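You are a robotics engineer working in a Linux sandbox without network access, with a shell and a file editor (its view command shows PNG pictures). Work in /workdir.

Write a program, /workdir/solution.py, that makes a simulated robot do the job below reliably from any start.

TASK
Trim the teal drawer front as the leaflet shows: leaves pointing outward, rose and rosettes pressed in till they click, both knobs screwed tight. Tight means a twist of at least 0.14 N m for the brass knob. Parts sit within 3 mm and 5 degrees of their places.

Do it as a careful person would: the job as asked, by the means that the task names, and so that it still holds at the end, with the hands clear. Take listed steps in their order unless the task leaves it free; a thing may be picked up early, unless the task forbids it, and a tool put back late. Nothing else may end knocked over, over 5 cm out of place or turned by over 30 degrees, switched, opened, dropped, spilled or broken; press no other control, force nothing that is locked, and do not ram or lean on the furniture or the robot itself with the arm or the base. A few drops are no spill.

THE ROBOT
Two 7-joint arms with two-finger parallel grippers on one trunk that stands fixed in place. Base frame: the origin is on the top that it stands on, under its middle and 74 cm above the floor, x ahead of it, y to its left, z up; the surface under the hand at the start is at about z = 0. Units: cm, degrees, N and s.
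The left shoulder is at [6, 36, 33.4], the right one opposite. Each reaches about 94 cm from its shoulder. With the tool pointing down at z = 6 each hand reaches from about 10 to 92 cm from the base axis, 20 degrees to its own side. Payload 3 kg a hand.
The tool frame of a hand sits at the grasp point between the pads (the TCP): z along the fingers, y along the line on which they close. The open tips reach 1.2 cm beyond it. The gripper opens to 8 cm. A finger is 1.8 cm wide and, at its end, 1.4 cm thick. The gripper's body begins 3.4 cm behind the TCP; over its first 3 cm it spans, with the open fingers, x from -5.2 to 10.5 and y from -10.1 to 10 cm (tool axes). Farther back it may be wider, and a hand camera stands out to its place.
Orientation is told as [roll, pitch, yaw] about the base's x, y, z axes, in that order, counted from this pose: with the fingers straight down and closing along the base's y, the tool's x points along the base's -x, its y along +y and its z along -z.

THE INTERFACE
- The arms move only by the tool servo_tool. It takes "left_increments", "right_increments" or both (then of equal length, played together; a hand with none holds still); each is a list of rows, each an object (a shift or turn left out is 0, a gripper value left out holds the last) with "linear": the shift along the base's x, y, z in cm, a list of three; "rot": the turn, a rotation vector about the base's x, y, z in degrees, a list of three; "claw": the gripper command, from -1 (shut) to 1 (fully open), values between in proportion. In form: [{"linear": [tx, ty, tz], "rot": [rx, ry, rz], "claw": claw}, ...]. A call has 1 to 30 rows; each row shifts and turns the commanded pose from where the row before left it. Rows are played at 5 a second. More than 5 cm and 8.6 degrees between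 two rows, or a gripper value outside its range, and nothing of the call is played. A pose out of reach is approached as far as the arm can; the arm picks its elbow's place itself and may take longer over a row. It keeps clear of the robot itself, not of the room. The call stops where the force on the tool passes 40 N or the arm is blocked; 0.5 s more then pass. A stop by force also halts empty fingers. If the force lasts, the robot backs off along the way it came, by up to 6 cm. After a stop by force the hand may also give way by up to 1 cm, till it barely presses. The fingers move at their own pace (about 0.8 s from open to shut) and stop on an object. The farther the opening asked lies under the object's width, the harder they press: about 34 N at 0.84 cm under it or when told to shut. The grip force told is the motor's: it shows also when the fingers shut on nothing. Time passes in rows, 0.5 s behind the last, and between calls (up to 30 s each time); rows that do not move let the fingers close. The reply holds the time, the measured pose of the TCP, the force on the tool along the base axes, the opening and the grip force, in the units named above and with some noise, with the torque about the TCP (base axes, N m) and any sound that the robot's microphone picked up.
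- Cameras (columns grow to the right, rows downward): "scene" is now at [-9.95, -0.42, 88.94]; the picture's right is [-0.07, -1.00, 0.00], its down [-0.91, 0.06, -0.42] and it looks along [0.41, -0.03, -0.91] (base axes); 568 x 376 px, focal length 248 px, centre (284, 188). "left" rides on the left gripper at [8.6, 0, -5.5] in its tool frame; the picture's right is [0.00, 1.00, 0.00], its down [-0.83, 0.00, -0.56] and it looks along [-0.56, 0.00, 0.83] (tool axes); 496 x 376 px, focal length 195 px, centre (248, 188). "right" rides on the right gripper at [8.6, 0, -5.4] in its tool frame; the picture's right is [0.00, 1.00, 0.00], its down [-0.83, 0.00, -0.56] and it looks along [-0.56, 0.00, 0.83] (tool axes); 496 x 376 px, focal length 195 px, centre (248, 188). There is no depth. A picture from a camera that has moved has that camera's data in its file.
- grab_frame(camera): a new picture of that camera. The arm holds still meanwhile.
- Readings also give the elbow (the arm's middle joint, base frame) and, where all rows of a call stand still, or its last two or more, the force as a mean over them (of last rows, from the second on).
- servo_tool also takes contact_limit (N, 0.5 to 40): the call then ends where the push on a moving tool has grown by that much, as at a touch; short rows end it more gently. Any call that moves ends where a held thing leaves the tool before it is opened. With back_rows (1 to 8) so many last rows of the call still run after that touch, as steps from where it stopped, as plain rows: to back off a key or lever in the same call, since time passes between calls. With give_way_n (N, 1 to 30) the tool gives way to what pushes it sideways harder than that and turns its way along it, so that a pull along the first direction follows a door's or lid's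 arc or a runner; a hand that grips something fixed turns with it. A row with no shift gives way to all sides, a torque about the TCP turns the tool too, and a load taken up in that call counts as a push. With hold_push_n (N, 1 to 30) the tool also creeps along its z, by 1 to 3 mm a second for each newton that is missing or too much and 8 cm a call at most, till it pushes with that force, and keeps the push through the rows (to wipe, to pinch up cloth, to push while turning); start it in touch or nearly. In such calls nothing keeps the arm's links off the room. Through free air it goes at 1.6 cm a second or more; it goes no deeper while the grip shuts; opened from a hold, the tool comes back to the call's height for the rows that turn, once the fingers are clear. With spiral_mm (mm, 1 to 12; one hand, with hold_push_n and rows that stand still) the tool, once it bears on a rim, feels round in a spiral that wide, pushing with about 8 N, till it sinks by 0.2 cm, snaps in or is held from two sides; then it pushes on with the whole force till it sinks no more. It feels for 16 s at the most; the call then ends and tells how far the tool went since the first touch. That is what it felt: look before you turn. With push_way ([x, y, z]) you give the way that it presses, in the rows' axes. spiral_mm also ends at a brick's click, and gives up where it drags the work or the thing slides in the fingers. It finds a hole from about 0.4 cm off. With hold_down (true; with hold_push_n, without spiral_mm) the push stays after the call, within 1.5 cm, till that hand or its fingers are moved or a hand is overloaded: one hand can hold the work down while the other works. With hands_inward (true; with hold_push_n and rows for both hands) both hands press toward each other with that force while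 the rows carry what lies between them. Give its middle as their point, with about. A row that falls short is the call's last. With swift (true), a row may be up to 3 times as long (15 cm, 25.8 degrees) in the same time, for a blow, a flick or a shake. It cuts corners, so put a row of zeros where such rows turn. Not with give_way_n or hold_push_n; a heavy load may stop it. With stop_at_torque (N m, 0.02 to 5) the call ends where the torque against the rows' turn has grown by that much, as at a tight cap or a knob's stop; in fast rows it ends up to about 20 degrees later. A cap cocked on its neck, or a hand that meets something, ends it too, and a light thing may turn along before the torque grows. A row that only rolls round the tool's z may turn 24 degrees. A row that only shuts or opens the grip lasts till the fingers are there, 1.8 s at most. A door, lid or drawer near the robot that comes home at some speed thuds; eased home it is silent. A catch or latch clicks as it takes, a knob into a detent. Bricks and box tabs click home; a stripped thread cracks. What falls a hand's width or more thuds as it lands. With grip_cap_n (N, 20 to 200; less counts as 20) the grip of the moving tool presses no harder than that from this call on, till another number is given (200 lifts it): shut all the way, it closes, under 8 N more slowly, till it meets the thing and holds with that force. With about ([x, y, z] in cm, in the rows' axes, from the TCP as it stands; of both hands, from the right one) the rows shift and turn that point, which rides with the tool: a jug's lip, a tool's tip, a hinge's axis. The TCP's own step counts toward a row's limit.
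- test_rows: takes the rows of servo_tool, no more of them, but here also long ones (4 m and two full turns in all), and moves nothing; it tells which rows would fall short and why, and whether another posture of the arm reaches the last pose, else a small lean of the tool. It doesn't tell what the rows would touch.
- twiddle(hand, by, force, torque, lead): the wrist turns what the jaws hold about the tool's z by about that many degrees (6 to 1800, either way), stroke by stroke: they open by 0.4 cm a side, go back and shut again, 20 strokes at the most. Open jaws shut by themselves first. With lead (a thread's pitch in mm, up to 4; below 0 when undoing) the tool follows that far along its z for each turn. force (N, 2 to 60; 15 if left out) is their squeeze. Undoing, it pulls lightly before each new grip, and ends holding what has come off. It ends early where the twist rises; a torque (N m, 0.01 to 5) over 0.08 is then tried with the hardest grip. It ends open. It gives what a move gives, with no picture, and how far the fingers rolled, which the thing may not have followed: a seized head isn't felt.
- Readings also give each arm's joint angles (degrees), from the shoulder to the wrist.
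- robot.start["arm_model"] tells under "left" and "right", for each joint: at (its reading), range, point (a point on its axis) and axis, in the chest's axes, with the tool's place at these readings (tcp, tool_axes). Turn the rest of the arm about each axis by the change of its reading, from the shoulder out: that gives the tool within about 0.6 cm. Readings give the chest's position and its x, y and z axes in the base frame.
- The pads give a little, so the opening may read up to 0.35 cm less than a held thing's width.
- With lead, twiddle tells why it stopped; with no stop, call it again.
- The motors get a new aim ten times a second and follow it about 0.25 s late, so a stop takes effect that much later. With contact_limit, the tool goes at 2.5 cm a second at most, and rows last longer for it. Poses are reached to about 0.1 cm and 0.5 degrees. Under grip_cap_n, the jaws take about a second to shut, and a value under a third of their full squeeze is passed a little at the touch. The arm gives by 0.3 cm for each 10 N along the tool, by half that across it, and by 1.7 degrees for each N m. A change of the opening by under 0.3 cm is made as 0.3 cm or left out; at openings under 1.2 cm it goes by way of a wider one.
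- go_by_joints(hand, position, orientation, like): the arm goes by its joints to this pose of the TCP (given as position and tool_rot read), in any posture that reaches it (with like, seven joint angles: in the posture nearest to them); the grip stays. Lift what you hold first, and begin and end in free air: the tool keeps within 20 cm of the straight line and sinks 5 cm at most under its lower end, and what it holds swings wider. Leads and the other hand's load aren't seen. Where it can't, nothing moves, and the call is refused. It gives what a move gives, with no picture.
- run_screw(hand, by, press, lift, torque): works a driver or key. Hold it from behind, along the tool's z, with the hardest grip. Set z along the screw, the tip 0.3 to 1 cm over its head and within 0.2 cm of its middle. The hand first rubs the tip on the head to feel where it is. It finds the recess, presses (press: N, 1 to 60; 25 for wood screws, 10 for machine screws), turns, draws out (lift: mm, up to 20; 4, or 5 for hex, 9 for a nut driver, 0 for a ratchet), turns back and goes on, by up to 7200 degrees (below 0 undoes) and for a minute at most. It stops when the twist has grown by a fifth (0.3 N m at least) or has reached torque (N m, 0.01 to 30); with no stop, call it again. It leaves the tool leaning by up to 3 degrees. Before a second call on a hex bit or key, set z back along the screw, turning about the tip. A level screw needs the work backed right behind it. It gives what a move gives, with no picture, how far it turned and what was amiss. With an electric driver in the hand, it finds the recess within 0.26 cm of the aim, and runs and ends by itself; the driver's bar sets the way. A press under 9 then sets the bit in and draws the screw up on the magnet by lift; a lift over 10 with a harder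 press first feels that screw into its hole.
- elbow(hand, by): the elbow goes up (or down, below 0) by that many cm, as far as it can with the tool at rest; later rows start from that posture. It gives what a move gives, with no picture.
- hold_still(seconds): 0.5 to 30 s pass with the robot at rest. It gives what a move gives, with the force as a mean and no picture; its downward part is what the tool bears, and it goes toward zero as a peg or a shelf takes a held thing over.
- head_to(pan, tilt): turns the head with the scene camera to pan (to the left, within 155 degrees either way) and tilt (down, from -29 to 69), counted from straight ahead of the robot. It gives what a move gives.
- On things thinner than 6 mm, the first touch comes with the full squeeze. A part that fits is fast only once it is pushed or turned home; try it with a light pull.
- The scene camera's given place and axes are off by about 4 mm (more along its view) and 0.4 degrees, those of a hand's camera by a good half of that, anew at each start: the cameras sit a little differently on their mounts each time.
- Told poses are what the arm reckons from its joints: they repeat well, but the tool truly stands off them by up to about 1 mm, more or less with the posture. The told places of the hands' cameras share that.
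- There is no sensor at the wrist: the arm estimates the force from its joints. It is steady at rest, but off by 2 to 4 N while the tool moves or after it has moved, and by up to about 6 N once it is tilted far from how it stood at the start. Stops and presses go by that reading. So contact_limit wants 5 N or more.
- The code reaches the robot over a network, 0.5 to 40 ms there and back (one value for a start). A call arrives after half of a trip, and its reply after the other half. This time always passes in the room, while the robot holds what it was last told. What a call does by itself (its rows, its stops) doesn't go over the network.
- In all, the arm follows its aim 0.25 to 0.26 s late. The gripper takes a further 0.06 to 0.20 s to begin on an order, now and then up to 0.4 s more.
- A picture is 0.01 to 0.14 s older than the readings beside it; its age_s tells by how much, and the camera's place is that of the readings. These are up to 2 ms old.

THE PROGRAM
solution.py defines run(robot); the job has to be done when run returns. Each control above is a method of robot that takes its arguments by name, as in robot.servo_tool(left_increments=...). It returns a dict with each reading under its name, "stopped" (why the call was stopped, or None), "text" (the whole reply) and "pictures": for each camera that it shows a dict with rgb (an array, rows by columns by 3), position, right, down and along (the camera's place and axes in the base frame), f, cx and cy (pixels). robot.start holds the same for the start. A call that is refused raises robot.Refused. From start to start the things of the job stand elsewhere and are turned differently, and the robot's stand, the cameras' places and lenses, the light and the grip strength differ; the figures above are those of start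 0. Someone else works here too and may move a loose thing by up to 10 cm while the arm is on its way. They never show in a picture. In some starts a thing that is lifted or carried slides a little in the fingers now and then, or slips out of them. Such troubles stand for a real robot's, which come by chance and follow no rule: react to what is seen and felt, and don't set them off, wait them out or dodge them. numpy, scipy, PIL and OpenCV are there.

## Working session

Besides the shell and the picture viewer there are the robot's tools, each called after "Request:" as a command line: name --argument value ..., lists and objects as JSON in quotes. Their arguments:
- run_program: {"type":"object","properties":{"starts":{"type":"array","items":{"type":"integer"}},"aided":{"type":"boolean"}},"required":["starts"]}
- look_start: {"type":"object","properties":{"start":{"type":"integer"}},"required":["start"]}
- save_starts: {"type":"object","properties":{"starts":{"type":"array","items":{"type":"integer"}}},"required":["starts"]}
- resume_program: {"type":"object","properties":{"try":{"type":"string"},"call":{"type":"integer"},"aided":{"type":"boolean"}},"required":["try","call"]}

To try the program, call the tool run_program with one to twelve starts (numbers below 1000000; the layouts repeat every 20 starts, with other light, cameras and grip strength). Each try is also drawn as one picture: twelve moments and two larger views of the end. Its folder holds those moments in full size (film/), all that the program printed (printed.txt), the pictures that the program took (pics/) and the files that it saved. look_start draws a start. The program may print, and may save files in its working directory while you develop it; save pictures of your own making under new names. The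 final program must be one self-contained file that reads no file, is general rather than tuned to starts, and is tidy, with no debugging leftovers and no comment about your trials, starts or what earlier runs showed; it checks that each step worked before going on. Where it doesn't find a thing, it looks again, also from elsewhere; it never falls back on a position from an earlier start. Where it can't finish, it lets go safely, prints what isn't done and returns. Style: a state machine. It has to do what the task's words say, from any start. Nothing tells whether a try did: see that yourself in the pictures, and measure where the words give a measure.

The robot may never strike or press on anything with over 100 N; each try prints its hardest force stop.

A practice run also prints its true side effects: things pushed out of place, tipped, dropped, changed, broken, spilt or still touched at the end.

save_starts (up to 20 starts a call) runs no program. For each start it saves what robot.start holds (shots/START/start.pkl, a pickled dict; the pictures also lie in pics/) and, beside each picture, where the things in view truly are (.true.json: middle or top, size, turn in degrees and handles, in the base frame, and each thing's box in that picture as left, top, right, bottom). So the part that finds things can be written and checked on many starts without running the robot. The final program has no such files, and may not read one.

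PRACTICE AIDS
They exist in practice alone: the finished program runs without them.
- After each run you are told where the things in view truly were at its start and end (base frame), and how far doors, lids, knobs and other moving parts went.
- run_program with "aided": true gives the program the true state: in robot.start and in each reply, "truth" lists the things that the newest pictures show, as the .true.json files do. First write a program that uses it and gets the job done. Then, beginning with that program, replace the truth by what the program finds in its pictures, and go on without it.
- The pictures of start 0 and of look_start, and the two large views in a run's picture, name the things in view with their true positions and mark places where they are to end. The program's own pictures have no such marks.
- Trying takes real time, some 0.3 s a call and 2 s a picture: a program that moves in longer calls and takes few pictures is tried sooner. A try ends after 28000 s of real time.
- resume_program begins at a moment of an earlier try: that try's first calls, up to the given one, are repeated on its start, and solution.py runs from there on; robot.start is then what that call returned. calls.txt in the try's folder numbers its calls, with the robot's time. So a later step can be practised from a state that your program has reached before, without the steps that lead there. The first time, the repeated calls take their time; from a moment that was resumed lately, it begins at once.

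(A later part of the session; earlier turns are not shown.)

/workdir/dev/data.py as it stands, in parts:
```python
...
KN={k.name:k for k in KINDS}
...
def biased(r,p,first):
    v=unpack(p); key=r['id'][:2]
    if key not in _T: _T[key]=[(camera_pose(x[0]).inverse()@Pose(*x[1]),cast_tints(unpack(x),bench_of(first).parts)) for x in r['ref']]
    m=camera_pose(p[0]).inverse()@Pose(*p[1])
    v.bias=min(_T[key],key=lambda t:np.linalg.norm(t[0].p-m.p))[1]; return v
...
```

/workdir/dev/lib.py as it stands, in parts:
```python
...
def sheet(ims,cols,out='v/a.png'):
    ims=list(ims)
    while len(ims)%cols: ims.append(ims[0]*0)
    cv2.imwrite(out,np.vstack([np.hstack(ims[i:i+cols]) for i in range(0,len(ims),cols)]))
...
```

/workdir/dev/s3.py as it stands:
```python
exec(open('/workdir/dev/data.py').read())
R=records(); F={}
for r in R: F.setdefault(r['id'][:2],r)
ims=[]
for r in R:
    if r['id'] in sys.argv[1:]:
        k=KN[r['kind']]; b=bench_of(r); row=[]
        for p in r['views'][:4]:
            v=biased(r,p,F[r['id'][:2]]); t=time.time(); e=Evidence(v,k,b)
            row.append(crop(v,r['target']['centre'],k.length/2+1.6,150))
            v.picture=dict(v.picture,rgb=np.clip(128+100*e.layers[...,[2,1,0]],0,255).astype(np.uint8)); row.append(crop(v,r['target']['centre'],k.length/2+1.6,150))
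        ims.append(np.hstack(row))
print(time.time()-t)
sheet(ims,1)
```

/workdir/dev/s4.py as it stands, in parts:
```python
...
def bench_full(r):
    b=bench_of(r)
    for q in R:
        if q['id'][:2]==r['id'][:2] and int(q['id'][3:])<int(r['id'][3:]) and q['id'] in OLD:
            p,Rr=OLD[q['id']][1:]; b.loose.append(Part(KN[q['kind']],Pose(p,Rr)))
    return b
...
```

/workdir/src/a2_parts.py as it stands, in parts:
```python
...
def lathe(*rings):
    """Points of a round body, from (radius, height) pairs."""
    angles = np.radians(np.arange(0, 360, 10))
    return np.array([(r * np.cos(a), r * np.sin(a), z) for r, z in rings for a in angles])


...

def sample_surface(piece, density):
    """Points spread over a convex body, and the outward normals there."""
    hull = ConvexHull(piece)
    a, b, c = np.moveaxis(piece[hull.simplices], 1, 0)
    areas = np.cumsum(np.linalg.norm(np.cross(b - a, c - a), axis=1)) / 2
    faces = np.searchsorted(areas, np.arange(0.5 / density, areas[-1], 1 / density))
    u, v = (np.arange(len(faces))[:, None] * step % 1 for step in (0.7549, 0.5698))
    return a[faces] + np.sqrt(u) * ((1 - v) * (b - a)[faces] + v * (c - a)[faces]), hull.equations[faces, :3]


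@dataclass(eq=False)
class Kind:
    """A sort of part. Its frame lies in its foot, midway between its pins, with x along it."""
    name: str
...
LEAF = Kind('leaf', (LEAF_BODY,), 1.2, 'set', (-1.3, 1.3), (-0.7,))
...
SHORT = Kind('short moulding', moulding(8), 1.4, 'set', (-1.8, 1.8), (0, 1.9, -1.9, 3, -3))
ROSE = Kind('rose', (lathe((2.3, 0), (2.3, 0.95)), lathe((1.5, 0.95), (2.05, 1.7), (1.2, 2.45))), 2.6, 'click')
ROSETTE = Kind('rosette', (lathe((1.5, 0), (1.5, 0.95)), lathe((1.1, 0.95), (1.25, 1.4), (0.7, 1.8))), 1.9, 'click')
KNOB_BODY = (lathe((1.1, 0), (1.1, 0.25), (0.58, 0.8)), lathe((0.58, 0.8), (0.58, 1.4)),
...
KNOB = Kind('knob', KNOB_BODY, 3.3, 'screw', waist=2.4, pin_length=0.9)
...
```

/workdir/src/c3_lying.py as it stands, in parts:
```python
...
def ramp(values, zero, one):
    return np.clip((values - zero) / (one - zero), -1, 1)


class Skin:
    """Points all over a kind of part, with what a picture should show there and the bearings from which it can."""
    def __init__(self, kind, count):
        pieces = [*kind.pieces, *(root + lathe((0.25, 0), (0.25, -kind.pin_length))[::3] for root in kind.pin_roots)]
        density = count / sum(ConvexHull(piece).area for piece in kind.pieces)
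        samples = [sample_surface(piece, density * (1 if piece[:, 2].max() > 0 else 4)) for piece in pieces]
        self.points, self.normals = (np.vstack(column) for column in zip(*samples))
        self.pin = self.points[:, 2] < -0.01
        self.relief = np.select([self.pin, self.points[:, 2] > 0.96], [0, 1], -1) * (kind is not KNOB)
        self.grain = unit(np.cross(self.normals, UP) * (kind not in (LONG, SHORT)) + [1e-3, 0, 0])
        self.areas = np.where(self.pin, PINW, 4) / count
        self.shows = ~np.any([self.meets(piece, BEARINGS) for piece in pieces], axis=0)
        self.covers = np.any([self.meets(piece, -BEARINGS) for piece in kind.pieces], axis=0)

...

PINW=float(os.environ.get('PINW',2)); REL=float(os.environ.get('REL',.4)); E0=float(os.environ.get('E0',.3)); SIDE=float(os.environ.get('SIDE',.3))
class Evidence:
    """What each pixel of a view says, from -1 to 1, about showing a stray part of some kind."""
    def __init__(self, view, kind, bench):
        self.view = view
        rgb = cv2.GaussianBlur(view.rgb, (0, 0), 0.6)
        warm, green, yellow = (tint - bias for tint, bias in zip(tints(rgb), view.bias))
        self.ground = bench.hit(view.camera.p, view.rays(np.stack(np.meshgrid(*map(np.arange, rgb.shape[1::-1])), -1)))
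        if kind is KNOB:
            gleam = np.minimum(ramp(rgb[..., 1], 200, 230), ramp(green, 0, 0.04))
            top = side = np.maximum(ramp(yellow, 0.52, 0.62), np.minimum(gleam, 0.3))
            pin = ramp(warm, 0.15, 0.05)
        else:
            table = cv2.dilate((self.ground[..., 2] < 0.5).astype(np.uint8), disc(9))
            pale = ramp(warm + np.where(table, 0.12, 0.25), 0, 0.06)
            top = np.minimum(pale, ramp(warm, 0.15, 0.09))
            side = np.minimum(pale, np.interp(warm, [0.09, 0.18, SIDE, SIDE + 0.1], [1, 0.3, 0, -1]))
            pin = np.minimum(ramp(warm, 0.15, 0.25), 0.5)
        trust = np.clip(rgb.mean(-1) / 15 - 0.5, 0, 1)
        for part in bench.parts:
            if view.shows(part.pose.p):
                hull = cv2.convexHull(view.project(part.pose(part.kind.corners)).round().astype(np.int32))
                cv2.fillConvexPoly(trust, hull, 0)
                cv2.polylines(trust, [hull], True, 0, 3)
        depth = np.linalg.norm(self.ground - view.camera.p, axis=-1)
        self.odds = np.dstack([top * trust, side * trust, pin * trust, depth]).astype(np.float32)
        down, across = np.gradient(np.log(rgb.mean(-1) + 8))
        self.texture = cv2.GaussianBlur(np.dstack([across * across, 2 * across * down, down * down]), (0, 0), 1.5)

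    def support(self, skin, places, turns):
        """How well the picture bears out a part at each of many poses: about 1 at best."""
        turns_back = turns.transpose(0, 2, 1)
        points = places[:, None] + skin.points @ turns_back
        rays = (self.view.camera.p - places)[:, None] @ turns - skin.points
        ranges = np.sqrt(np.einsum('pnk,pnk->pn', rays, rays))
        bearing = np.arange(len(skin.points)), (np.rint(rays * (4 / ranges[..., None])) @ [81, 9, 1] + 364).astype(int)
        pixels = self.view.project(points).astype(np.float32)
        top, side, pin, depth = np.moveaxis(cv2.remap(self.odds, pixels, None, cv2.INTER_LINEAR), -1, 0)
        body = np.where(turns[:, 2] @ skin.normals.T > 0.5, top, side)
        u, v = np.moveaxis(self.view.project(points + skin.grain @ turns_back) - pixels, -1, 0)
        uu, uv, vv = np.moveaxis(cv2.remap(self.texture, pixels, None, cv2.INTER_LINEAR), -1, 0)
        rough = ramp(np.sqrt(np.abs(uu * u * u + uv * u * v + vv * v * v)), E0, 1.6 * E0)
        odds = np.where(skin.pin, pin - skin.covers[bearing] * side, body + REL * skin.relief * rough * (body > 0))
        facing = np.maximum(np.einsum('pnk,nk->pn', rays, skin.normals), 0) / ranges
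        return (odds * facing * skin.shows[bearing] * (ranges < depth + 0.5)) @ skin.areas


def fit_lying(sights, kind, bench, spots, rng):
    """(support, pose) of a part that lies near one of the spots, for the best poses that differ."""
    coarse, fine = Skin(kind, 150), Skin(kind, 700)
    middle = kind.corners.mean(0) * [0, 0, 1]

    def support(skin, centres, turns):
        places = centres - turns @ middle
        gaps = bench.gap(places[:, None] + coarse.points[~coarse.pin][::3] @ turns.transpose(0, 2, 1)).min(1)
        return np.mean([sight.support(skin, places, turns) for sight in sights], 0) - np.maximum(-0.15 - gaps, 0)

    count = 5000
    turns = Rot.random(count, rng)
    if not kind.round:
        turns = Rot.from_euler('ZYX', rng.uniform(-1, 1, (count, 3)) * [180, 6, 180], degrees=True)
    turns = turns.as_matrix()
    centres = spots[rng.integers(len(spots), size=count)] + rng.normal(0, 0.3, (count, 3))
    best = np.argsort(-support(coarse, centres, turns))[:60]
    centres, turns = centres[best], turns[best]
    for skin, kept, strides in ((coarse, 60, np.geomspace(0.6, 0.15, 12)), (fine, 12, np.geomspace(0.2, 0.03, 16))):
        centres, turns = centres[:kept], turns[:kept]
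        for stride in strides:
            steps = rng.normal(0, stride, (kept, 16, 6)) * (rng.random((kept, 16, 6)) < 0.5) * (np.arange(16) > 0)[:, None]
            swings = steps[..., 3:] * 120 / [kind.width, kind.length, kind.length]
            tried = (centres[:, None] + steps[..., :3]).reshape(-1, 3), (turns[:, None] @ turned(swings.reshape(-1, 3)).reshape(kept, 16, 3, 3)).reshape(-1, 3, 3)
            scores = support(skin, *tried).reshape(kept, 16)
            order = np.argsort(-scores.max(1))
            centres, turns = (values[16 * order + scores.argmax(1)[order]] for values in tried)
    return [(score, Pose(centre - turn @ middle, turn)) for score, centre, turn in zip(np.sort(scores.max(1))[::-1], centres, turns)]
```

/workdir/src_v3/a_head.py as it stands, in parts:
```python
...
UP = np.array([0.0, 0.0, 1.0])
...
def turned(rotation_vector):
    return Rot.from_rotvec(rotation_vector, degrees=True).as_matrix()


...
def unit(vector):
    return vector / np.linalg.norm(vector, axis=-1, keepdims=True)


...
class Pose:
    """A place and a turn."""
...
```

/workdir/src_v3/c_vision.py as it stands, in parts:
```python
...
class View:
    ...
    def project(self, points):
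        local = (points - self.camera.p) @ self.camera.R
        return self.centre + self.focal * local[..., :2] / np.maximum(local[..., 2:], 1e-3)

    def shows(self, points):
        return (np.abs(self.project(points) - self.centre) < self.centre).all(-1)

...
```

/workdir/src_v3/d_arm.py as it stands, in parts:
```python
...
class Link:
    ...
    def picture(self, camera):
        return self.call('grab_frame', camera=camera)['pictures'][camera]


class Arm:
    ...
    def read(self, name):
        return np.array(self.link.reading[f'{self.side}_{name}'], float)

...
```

View /workdir/v/a.png

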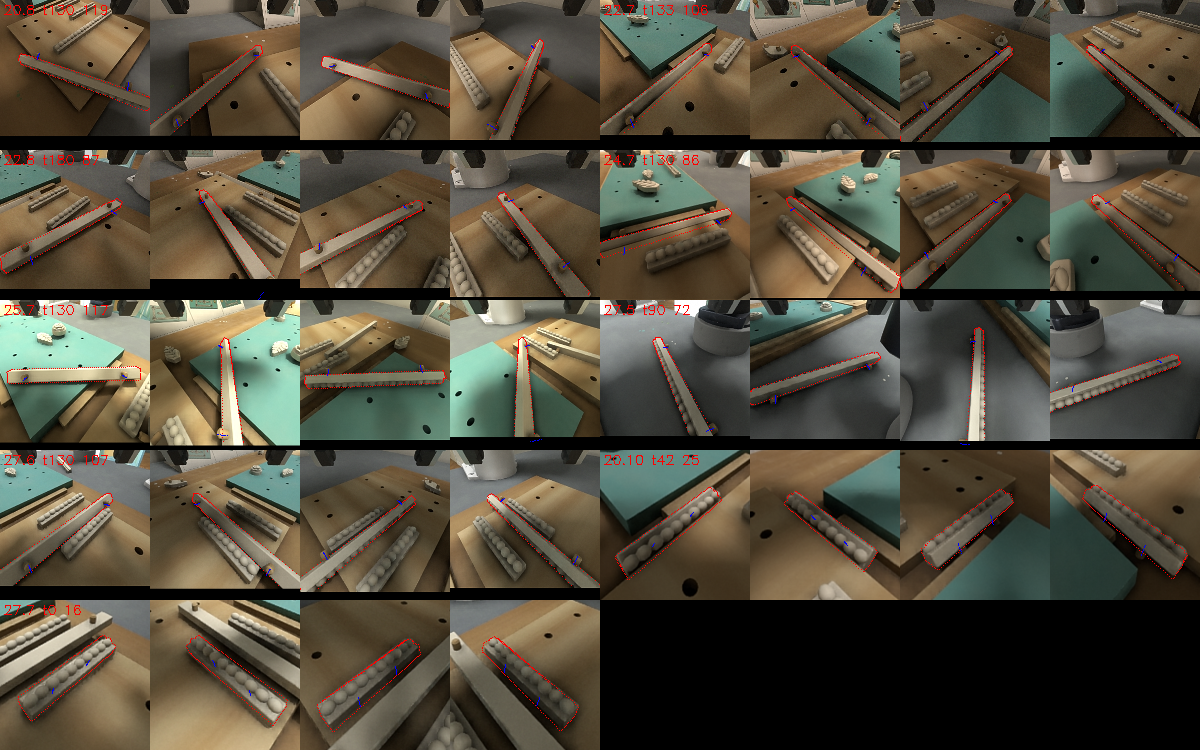

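```bash
cd /workdir && python3 - <<'E'
s=open('/workdir/src/c3_lying.py').read()
a=s.index("        self.points, self.normals = (np"); b=s.index("        self.shows =")
s=s[:a]+'''        points, normals = (np.vstack(column) for column in zip(*samples))
        walls = np.flatnonzero((np.abs(normals[:, 2]) < 0.1) & (np.abs(points[:, 2] - 0.4) < 0.4))[::2] if kind is not KNOB else []
        rims = [points[walls] * [1, 1, 0] + z * UP for z in (0, 0.8 if kind is LEAF else kind.pieces[0][:, 2].max())]
        self.points, self.normals = np.vstack([points, *rims]), np.vstack([normals, normals[walls], normals[walls]])
        self.rim, self.pin = np.arange(len(self.points)) >= len(points), self.points[:, 2] < -0.01
        self.relief = np.select([self.pin, self.points[:, 2] > 0.96], [0, 1], -1) * (kind is not KNOB)
        self.grain = unit(np.cross(self.normals, UP) + [1e-3, 0, 0])
        self.areas = np.select([self.rim, self.pin], [EDGE / max(1, 2 * len(walls)), PINW / count], 4 / count)
'''+s[b:]
a=s.index("        rough = ramp("); b=s.index("def fit_lying")
s=s[:a]+'''        along = np.abs(uu * u * u + uv * u * v + vv * v * v)
        across = np.sqrt(np.abs(uu + vv - along / (u * u + v * v + 1)))
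        body += REL * skin.relief * ramp(np.sqrt(along), E0, 1.6 * E0) * (body > 0)
        odds = np.where(skin.pin, pin - skin.covers[bearing] * side, body)
        odds *= np.maximum(np.einsum('pnk,nk->pn', rays, skin.normals), 0) / ranges
        odds = np.where(skin.rim, across / (across + G0) - G1, odds)
        return (odds * skin.shows[bearing] * (ranges < depth + 0.5)) @ skin.areas


'''+s[b:]
s=s.replace("PINW=float","EDGE=float(os.environ.get('EDGE',1)); G0=float(os.environ.get('G0',.04)); G1=float(os.environ.get('G1',.4)); TS=float(os.environ.get('TS',1));PINW=float").replace("(0, 0), 1.5)","(0, 0), TS)")
a=s.index("    best = np.argsort(-support(coarse")
s=s[:a]+'''    scores = support(coarse, centres, turns)
    for skin, kept, strides in ((coarse, 50, np.geomspace(0.6, 0.15, 12)), (fine, 10, np.geomspace(0.2, 0.05, 10)), (fine, 3, np.geomspace(0.1, 0.02, 16))):
        order = np.argsort(-scores)
        tops, tips = turns[order, :, 2], turns[order, :, 0] * (kind is LEAF)
        firsts = np.unique(np.rint(np.hstack([(centres[order] - centres[order[0]]) / 3, 2 * tops, tips])), axis=0, return_index=True)[1]
        best = order[np.sort(firsts)[:kept]]
        centres, turns, kept = centres[best], turns[best], len(best)
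        for stride in strides:
            steps = rng.normal(0, stride, (kept, 16, 6)) * (rng.random((kept, 16, 6)) < 0.5) * (np.arange(16) > 0)[:, None]
            swings = steps[..., 3:] * 120 / [kind.width, kind.length, kind.length]
            tried = (centres[:, None] + steps[..., :3]).reshape(-1, 3), (turns[:, None] @ turned(swings.reshape(-1, 3)).reshape(kept, 16, 3, 3)).reshape(-1, 3, 3)
            scores = support(skin, *tried).reshape(kept, 16)
            centres, turns = (values[16 * np.arange(kept) + scores.argmax(1)] for values in tried)
            scores = scores.max(1)
    return [(scores[i], Pose(centres[i] - turns[i] @ middle, turns[i])) for i in np.argsort(-scores)]
'''
open('/workdir/src/c3_lying.py','w').write(s)
E
export OMP_NUM_THREADS=1 OPENBLAS_NUM_THREADS=1; time python3 dev/s4.py long short
```

```text
20.8   long mo  t130 s0.81 alt 0.64 err [-0.13  0.03 -0.1 ] dtilt  -10 BAD 5.5s
21.7   long mo  t 91 s1.02 alt 0.91 err [-0.04  0.12 -0.05] dtilt   -3  5.3s
21.8   long mo  t 64 s0.86 alt 0.70 err [-0.01  0.12 -0.07] dtilt   -3  5.4s
22.7   long mo  t133 s0.84 alt 0.71 err [-0.03  0.08 -0.07] dtilt  -13 BAD 5.2s
22.8   long mo  t180 s0.98 alt 0.79 err [-0.1  -0.02 -0.07] dtilt   -1  5.2s
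23.7   long mo  t 13 s0.83 alt 0.64 err [0.   0.01 0.02] dtilt    1  5.4s
23.8   long mo  t180 s0.91 alt 0.70 err [ 0.01 -0.04 -0.08] dtilt   -2  5.5s
24.7   long mo  t130 s0.89 alt 0.81 err [ 0.14 -0.03  0.12] dtilt    5  5.4s
25.6   long mo  t 90 s0.83 alt 0.67 err [ 0.   -0.02 -0.03] dtilt   -2  5.1s
25.7   long mo  t130 s0.97 alt 0.86 err [-0.06 -0.09 -0.01] dtilt   -4  5.3s
26.4   long mo  t  6 s0.87 alt 0.69 err [-0.05 -0.06 -0.01] dtilt    1  5.5s
26.5   long mo  t  0 s1.03 alt 0.73 err [-0.01 -0.12 -0.04] dtilt    0  5.5s
27.5   long mo  t 90 s1.06 alt 0.91 err [-0.07 -0.15 -0.02] dtilt   -5  5.3s
27.6   long mo  t130 s0.97 alt 0.00 err [-0.08 -0.07 -0.03] dtilt  -10 BAD 5.4s
20.10  short m  t 42 s0.91 alt 0.86 err [-0.06  0.01  0.14] dtilt   -8  5.7s
20.11  short m  t  0 s1.11 alt 0.84 err [-0.13  0.07 -0.04] dtilt    1  5.7s
21.9   short m  t  0 s0.81 alt 0.60 err [ 0.01  0.07 -0.05] dtilt    3  5.6s
21.10  short m  t  0 s0.73 alt 0.58 err [-0.02 -0.04 -0.  ] dtilt   11 BAD 5.7s
22.9   short m  t  0 s0.84 alt 0.58 err [-0.06 -0.02 -0.06] dtilt    0  5.6s
23.10  short m  t 90 s0.99 alt 0.87 err [-0.07 -0.1  -0.04] dtilt   -4  5.6s
24.8   short m  t  0 s1.13 alt 0.94 err [ 0.14 -0.07  0.01] dtilt    1  5.2s
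24.9   short m  t  0 s0.93 alt 0.76 err [0.11 0.   0.03] dtilt    1  5.1s
25.9   short m  t  0 s0.76 alt 0.55 err [-0.03 -0.01 -0.03] dtilt    2  5.7s
26.6   short m  t  0 s0.93 alt 0.80 err [ 0.01 -0.14 -0.04] dtilt    4  4.9s
26.7   short m  t 12 s0.86 alt 0.61 err [-0.07 -0.15 -0.01] dtilt   -0  5.1s
27.7   short m  t  0 s0.60 alt 0.52 err [-0.05 -0.15  0.03] dtilt    3  5.5s
27.8   short m  t  0 s0.87 alt 0.64 err [-0.1  -0.07 -0.06] dtilt    2  5.5s
long moulding median [-0.03 -0.02 -0.04 -2.46] p80 [0.09 0.12 0.07 7.21] score [0.81 0.84 0.9 ]
short moulding median [-0.05 -0.04 -0.03  1.35] p80 [0.11 0.12 0.05 4.  ] score [0.6  0.78 0.87]
real	1m16.845s
user	2m17.781s
sys	0m6.669s
```

```bash
cd /workdir && export OMP_NUM_THREADS=1 OPENBLAS_NUM_THREADS=1; EDGE=2 python3 dev/s4.py; EDGE=2 PINW=4 python3 dev/s4.py long short | grep -E "BAD|median"
```

```text
21.11  knob     t  0 s0.57 alt 0.52 err [-0.16  0.23 -0.34] dtilt    4 BAD 5.5s
20.8   long mo  t130 s1.01 alt 0.84 err [-0.13 -0.03 -0.07] dtilt  -10 BAD 4.9s
22.7   long mo  t133 s1.06 alt 1.05 err [-0.04  0.01  0.22] dtilt   15 BAD 4.4s
20.1   rose     t  0 s1.02 alt 1.01 err [-0.04 -0.11 -0.05] dtilt   18 BAD 4.2s
23.1   rose     t  0 s1.03 alt 1.02 err [ 0.12 -0.08 -0.1 ] dtilt   20 BAD 4.4s
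21.5   rosette  t  0 s1.00 alt 0.97 err [-0.11  0.05 -0.25] dtilt   25 BAD 4.8s
22.5   rosette  t  0 s1.16 alt 0.00 err [-0.06  0.   -0.16] dtilt   18 BAD 4.5s
23.4   rosette  t  0 s1.01 alt 0.99 err [ 0.06  0.05 -0.04] dtilt   27 BAD 4.7s
25.3   rosette  t  0 s1.12 alt 1.11 err [-0.06 -0.06 -0.31] dtilt   24 BAD 4.9s
27.3   rosette  t  0 s1.14 alt 1.13 err [-0.06 -0.05 -0.14] dtilt   16 BAD 5.3s
knob median [-0.07 -0.02 -0.18  5.05] p80 [0.14 0.12 0.31 6.78] score [0.41 0.53 0.57]
leaf median [-0.09 -0.03  0.04  1.03] p80 [0.13 0.11 0.1  3.98] score [1.23 1.49 1.55]
long moulding median [-0.05 -0.01 -0.02 -2.49] p80 [0.1  0.11 0.08 6.02] score [1.01 1.07 1.16]
rose median [-0.03 -0.05 -0.03  0.84] p80 [ 0.1   0.1   0.07 11.82] score [1.02 1.03 1.09]
rosette median [-0.05 -0.   -0.09  5.25] p80 [ 0.12  0.09  0.14 16.24] score [0.59 1.01 1.08]
short moulding median [-0.05 -0.   -0.03  0.79] p80 [0.1  0.11 0.05 3.97] score [0.84 0.98 1.08]
20.8   long mo  t130 s1.04 alt 0.78 err [-0.14  0.   -0.07] dtilt  -10 BAD 5.3s
22.7   long mo  t133 s1.10 alt 0.98 err [-0.05  0.03 -0.06] dtilt  -13 BAD 5.3s
21.10  short m  t  0 s0.94 alt 0.83 err [-0.04 -0.04 -0.01] dtilt   11 BAD 6.0s
27.7   short m  t  0 s0.84 alt 0.82 err [-0.01 -0.36  0.25] dtilt   31 BAD 6.2s
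long moulding median [-0.05 -0.03 -0.04 -2.34] p80 [0.14 0.12 0.08 6.46] score [1.04 1.08 1.2 ]
short moulding median [-0.05 -0.04 -0.02  1.29] p80 [0.11 0.11 0.06 5.89] score [0.84 0.98 1.08]
```

```bash
cd /workdir && sed -i 's/\[::2\] if kind is not KNOB else \[\]/[::2] if not kind.round else []/; s/os.environ.get(.EDGE.,1)/os.environ.get("EDGE",1.5)/' src/c3_lying.py && sed -i 's/e.layers\[...,\[2,1,0\]\]/e.odds[...,[2,1,0]]/' dev/s3.py && export OMP_NUM_THREADS=1 OPENBLAS_NUM_THREADS=1;  python3 dev/s4.py rose rosette; python3 dev/s3.py 21.11 22.11 21.12 25.11 24.10 27.10 23.12 26.8
```

```text
20.1   rose     t  0 s0.73 alt 0.72 err [-0.13 -0.1  -0.05] dtilt   13 BAD 5.3s
21.1   rose     t 21 s0.73 alt 0.72 err [-0.01 -0.15 -0.1 ] dtilt  -10 BAD 5.4s
22.1   rose     t136 s0.63 alt 0.54 err [-0.09 -0.01 -0.04] dtilt   -2  5.3s
23.1   rose     t  0 s0.73 alt 0.00 err [-0.04 -0.18 -0.1 ] dtilt   10  5.0s
24.1   rose     t129 s0.67 alt 0.00 err [0.13 0.   0.02] dtilt   -3  5.5s
25.1   rose     t143 s0.80 alt 0.66 err [-0.01  0.02 -0.12] dtilt    6  5.6s
26.1   rose     t144 s0.75 alt 0.60 err [-0.01 -0.19 -0.09] dtilt    0  5.3s
27.1   rose     t144 s0.71 alt 0.50 err [-0.07 -0.16 -0.29] dtilt    9  5.3s
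20.5   rosette  t  0 s0.75 alt 0.47 err [-0.13 -0.03 -0.12] dtilt    2  5.5s
20.6   rosette  t  0 s0.76 alt 0.76 err [-0.09  0.   -0.06] dtilt    7  5.7s
20.7   rosette  t  0 s0.73 alt 0.00 err [-0.07 -0.06 -0.03] dtilt    6  5.6s
21.3   rosette  t 31 s0.74 alt 0.00 err [ 0.01  0.04 -0.05] dtilt  -15 BAD 5.8s
21.4   rosette  t  0 s0.78 alt 0.74 err [-0.01  0.06 -0.04] dtilt   10 BAD 5.8s
21.5   rosette  t  0 s0.77 alt 0.64 err [-0.03 -0.   -0.01] dtilt   12 BAD 5.5s
21.6   rosette  t  0 s0.77 alt 0.00 err [ 0.24  0.05 -0.08] dtilt    8  3.7s
22.4   rosette  t 31 s0.77 alt 0.00 err [-0.07  0.02 -0.06] dtilt  -14 BAD 5.6s
22.5   rosette  t  0 s0.73 alt 0.67 err [-0.1 -0.  -0.2] dtilt   12 BAD 5.9s
22.6   rosette  t 32 s0.75 alt 0.75 err [0.04 0.14 0.03] dtilt   -6  5.4s
23.4   rosette  t  0 s0.73 alt 0.72 err [ 0.01  0.01 -0.14] dtilt   10  5.5s
23.5   rosette  t 88 s0.48 alt 0.48 err [ 0.7  -1.54  1.5 ] dtilt  -58 BAD 3.4s
23.6   rosette  t  0 s0.75 alt 0.69 err [-0.01 -0.12 -0.07] dtilt    4  5.6s
24.3   rosette  t  0 s0.80 alt 0.36 err [ 0.06  0.02 -0.1 ] dtilt    5  5.2s
24.4   rosette  t  0 s0.77 alt 0.00 err [ 0.23 -0.14 -0.02] dtilt   20 BAD 5.6s
24.6   rosette  t 31 s0.33 alt 0.26 err [ 0.74 -1.94  0.02] dtilt   88 BAD 5.5s
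25.3   rosette  t  0 s0.74 alt 0.73 err [-0.11 -0.01 -0.16] dtilt   17 BAD 5.4s
25.5   rosette  t  0 s0.77 alt 0.37 err [-0.07 -0.12  0.02] dtilt    8  5.6s
26.3   rosette  t 31 s0.78 alt 0.00 err [ 0.07  0.09 -0.03] dtilt  -12 BAD 5.5s
27.3   rosette  t  0 s0.80 alt 0.00 err [-0.03 -0.02 -0.11] dtilt    6  5.1s
27.4   rosette  t 31 s0.65 alt 0.65 err [-0.17 -0.07 -0.06] dtilt  -11 BAD 5.2s
rose median [-0.03 -0.12 -0.09  3.07] p80 [ 0.11  0.17  0.12 10.19] score [0.63 0.69 0.73]
rosette median [-0.01 -0.   -0.06  6.25] p80 [ 0.17  0.12  0.12 14.91] score [0.33 0.73 0.75]
0.1721353530883789
```

View /workdir/v/a.png

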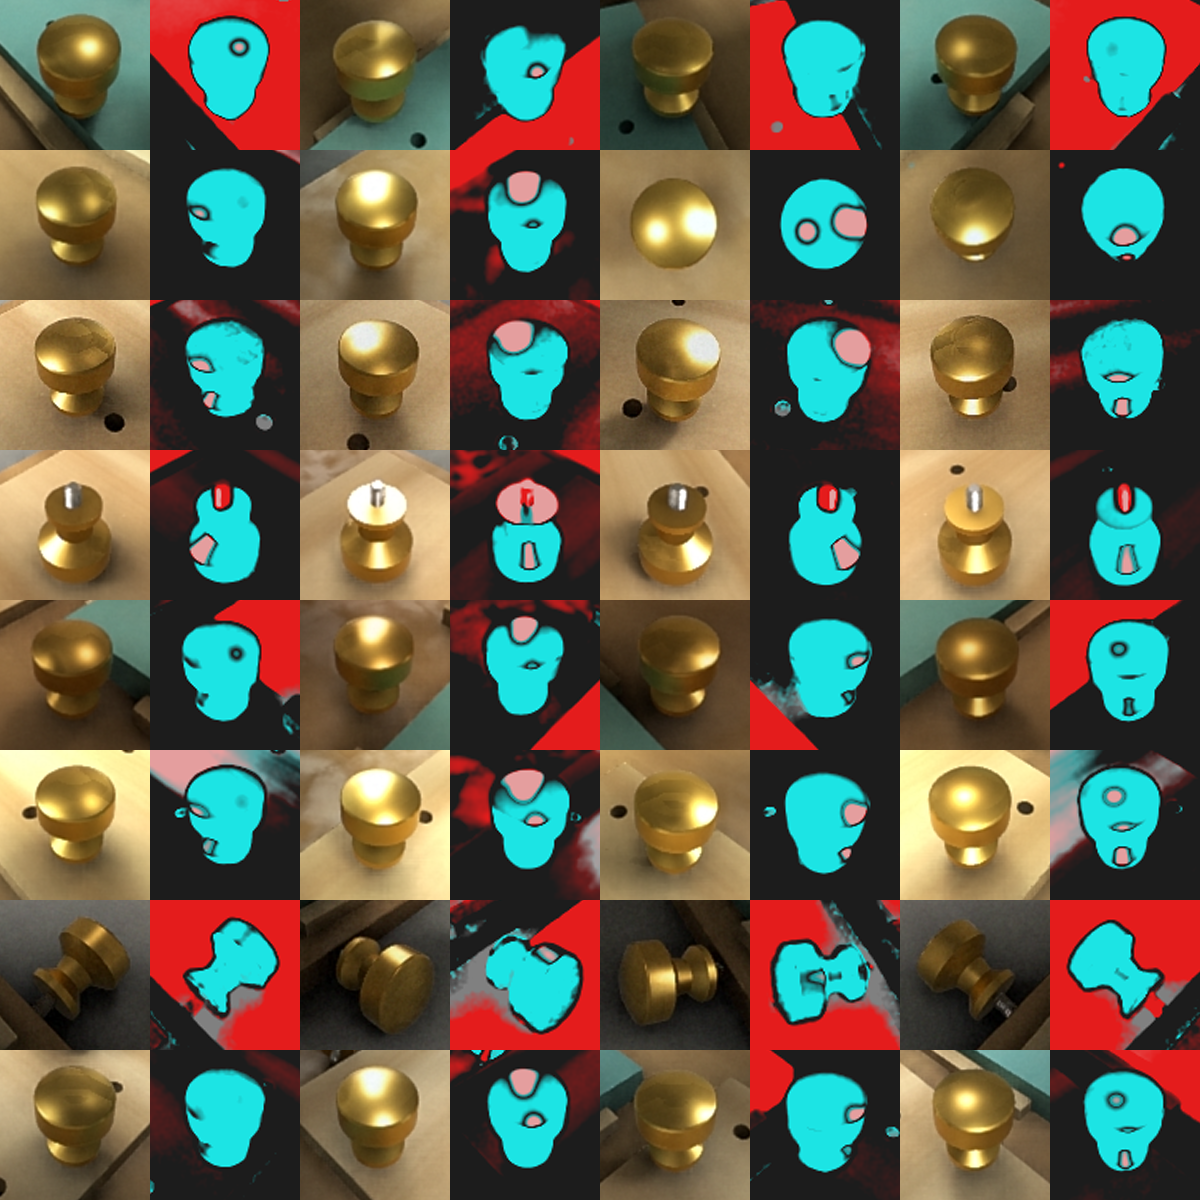

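```bash
cd /workdir && python3 - <<'E'
s=open('/workdir/src/a2_parts.py').read()
s=s.replace("(lathe((2.3, 0), (2.3, 0.95)), lathe((1.5, 0.95), (2.05, 1.7), (1.2, 2.45)))","(lathe((2.3, 0), (2.3, 0.9), (2.05, 1.7), (1.2, 2.45)),)")
s=s.replace("(lathe((1.5, 0), (1.5, 0.95)), lathe((1.1, 0.95), (1.25, 1.4), (0.7, 1.8)))","(lathe((1.5, 0), (1.5, 0.9), (1.25, 1.4), (0.7, 1.8)),)")
a=s.index('def sample_surface'); b=s.index('@dataclass(eq=False)\nclass Kind')
s=s[:a]+'''def sample_surface(piece, density):
    """Points spread evenly over a convex body, and the outward normals there."""
    hull = ConvexHull(piece)
    normals = hull.equations[:, :3]
    order = np.lexsort((np.arctan2(normals[:, 1], normals[:, 0]), normals[:, 2].round(2)))
    a, b, c = np.moveaxis(piece[hull.simplices[order]], 1, 0)
    areas = np.cumsum(np.linalg.norm(np.cross(b - a, c - a), axis=1)) / 2
    faces = np.searchsorted(areas, np.arange(0.5 / density, areas[-1], 1 / density))
    u, v = (np.arange(len(faces))[:, None] * step % 1 for step in (0.7549, 0.5698))
    return a[faces] + np.sqrt(u) * ((1 - v) * (b - a)[faces] + v * (c - a)[faces]), normals[order][faces]


'''+s[b:]
open('/workdir/src/a2_parts.py','w').write(s)
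s=open('/workdir/src/c3_lying.py').read()
s=s.replace("(0, 0.8 if kind is LEAF else kind.pieces[0][:, 2].max())","(0, 0.8 if kind is LEAF else 0.9)")
s=s.replace("        body += REL * skin.relief * ramp(np.sqrt(along), E0, 1.6 * E0) * (body > 0)","        rough = np.where(skin.round & (skin.relief > 0), np.abs(uu + vv) * (u * u + v * v) * ISO, along)\n        body += REL * skin.relief * ramp(np.sqrt(rough), E0, 1.6 * E0) * (body > 0)")
s=s.replace("        self.grain =","        self.round = kind.round\n        self.grain =").replace("EDGE=float","ISO=float(os.environ.get('ISO',1));EDGE=float")
s=s.replace("self.points[:, 2] > 0.96]","self.points[:, 2] > 0.92]")
s=s.replace("(fine, 3, np","(Skin(kind, 2000), 2, np")
open('/workdir/src/c3_lying.py','w').write(s)
E
export OMP_NUM_THREADS=1 OPENBLAS_NUM_THREADS=1;  python3 dev/s4.py rose rosette knob;  REL=0.2 python3 dev/s4.py rose rosette | grep -E "BAD|median"
```

```text
25.10  knob     t  0 s0.38 alt 0.37 err [-0.02 -0.87  1.23] dtilt  125 BAD 12.4s
23.5   rosette  t 88 s0.79 alt 0.69 err [ 0.83 -3.25  1.29] dtilt  -41 BAD 7.0s
knob median [-0.07 -0.04 -0.14  3.08] p80 [0.14 0.11 0.28 4.88] score [0.38 0.51 0.56]
rose median [-0.03 -0.05 -0.06 -0.08] p80 [0.12 0.14 0.1  4.73] score [0.87 0.98 1.1 ]
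rosette median [-0.01 -0.03 -0.07  1.72] p80 [0.13 0.12 0.11 6.95] score [0.43 1.18 1.21]
23.5   rosette  t 88 s0.70 alt 0.00 err [ 1.15 -3.23  2.19] dtilt  -51 BAD 6.9s
24.6   rosette  t 31 s0.36 alt 0.35 err [ 0.62 -1.67  0.04] dtilt   89 BAD 8.8s
rose median [-0.05 -0.02 -0.06  0.9 ] p80 [0.1  0.13 0.09 4.02] score [0.81 0.88 0.98]
rosette median [-0.01 -0.02 -0.06  1.49] p80 [0.13 0.11 0.11 7.65] score [0.36 1.04 1.06]
```

```bash
cd /workdir && cat > dev/s6.py <<'E'
exec(open('/workdir/dev/s4.py').read().split('def one')[0])
ims=[]
for r in R:
    if r['id'] in sys.argv[1:]:
        k=KN[r['kind']]; b=bench_full(r); row=[]
        for p in r['rest']:
            v=biased(r,p,F[r['id'][:2]]); e=Evidence(v,k,b)
            im=np.clip(128+120*e.odds[...,0],0,255).astype(np.uint8); im=np.dstack([im]*3)//2+v.picture['rgb'][...,::-1]//2
            im=np.ascontiguousarray(im); cv2.circle(im,tuple(v.project(np.array(r['target']['centre'])).round().astype(int).tolist()),16,(0,0,255)); row.append(im)
        ims.append(np.hstack(row))
sheet(ims,1)
E
python3 dev/s6.py 22.5 27.5 26.8 25.2
```

```text
(no output)
```

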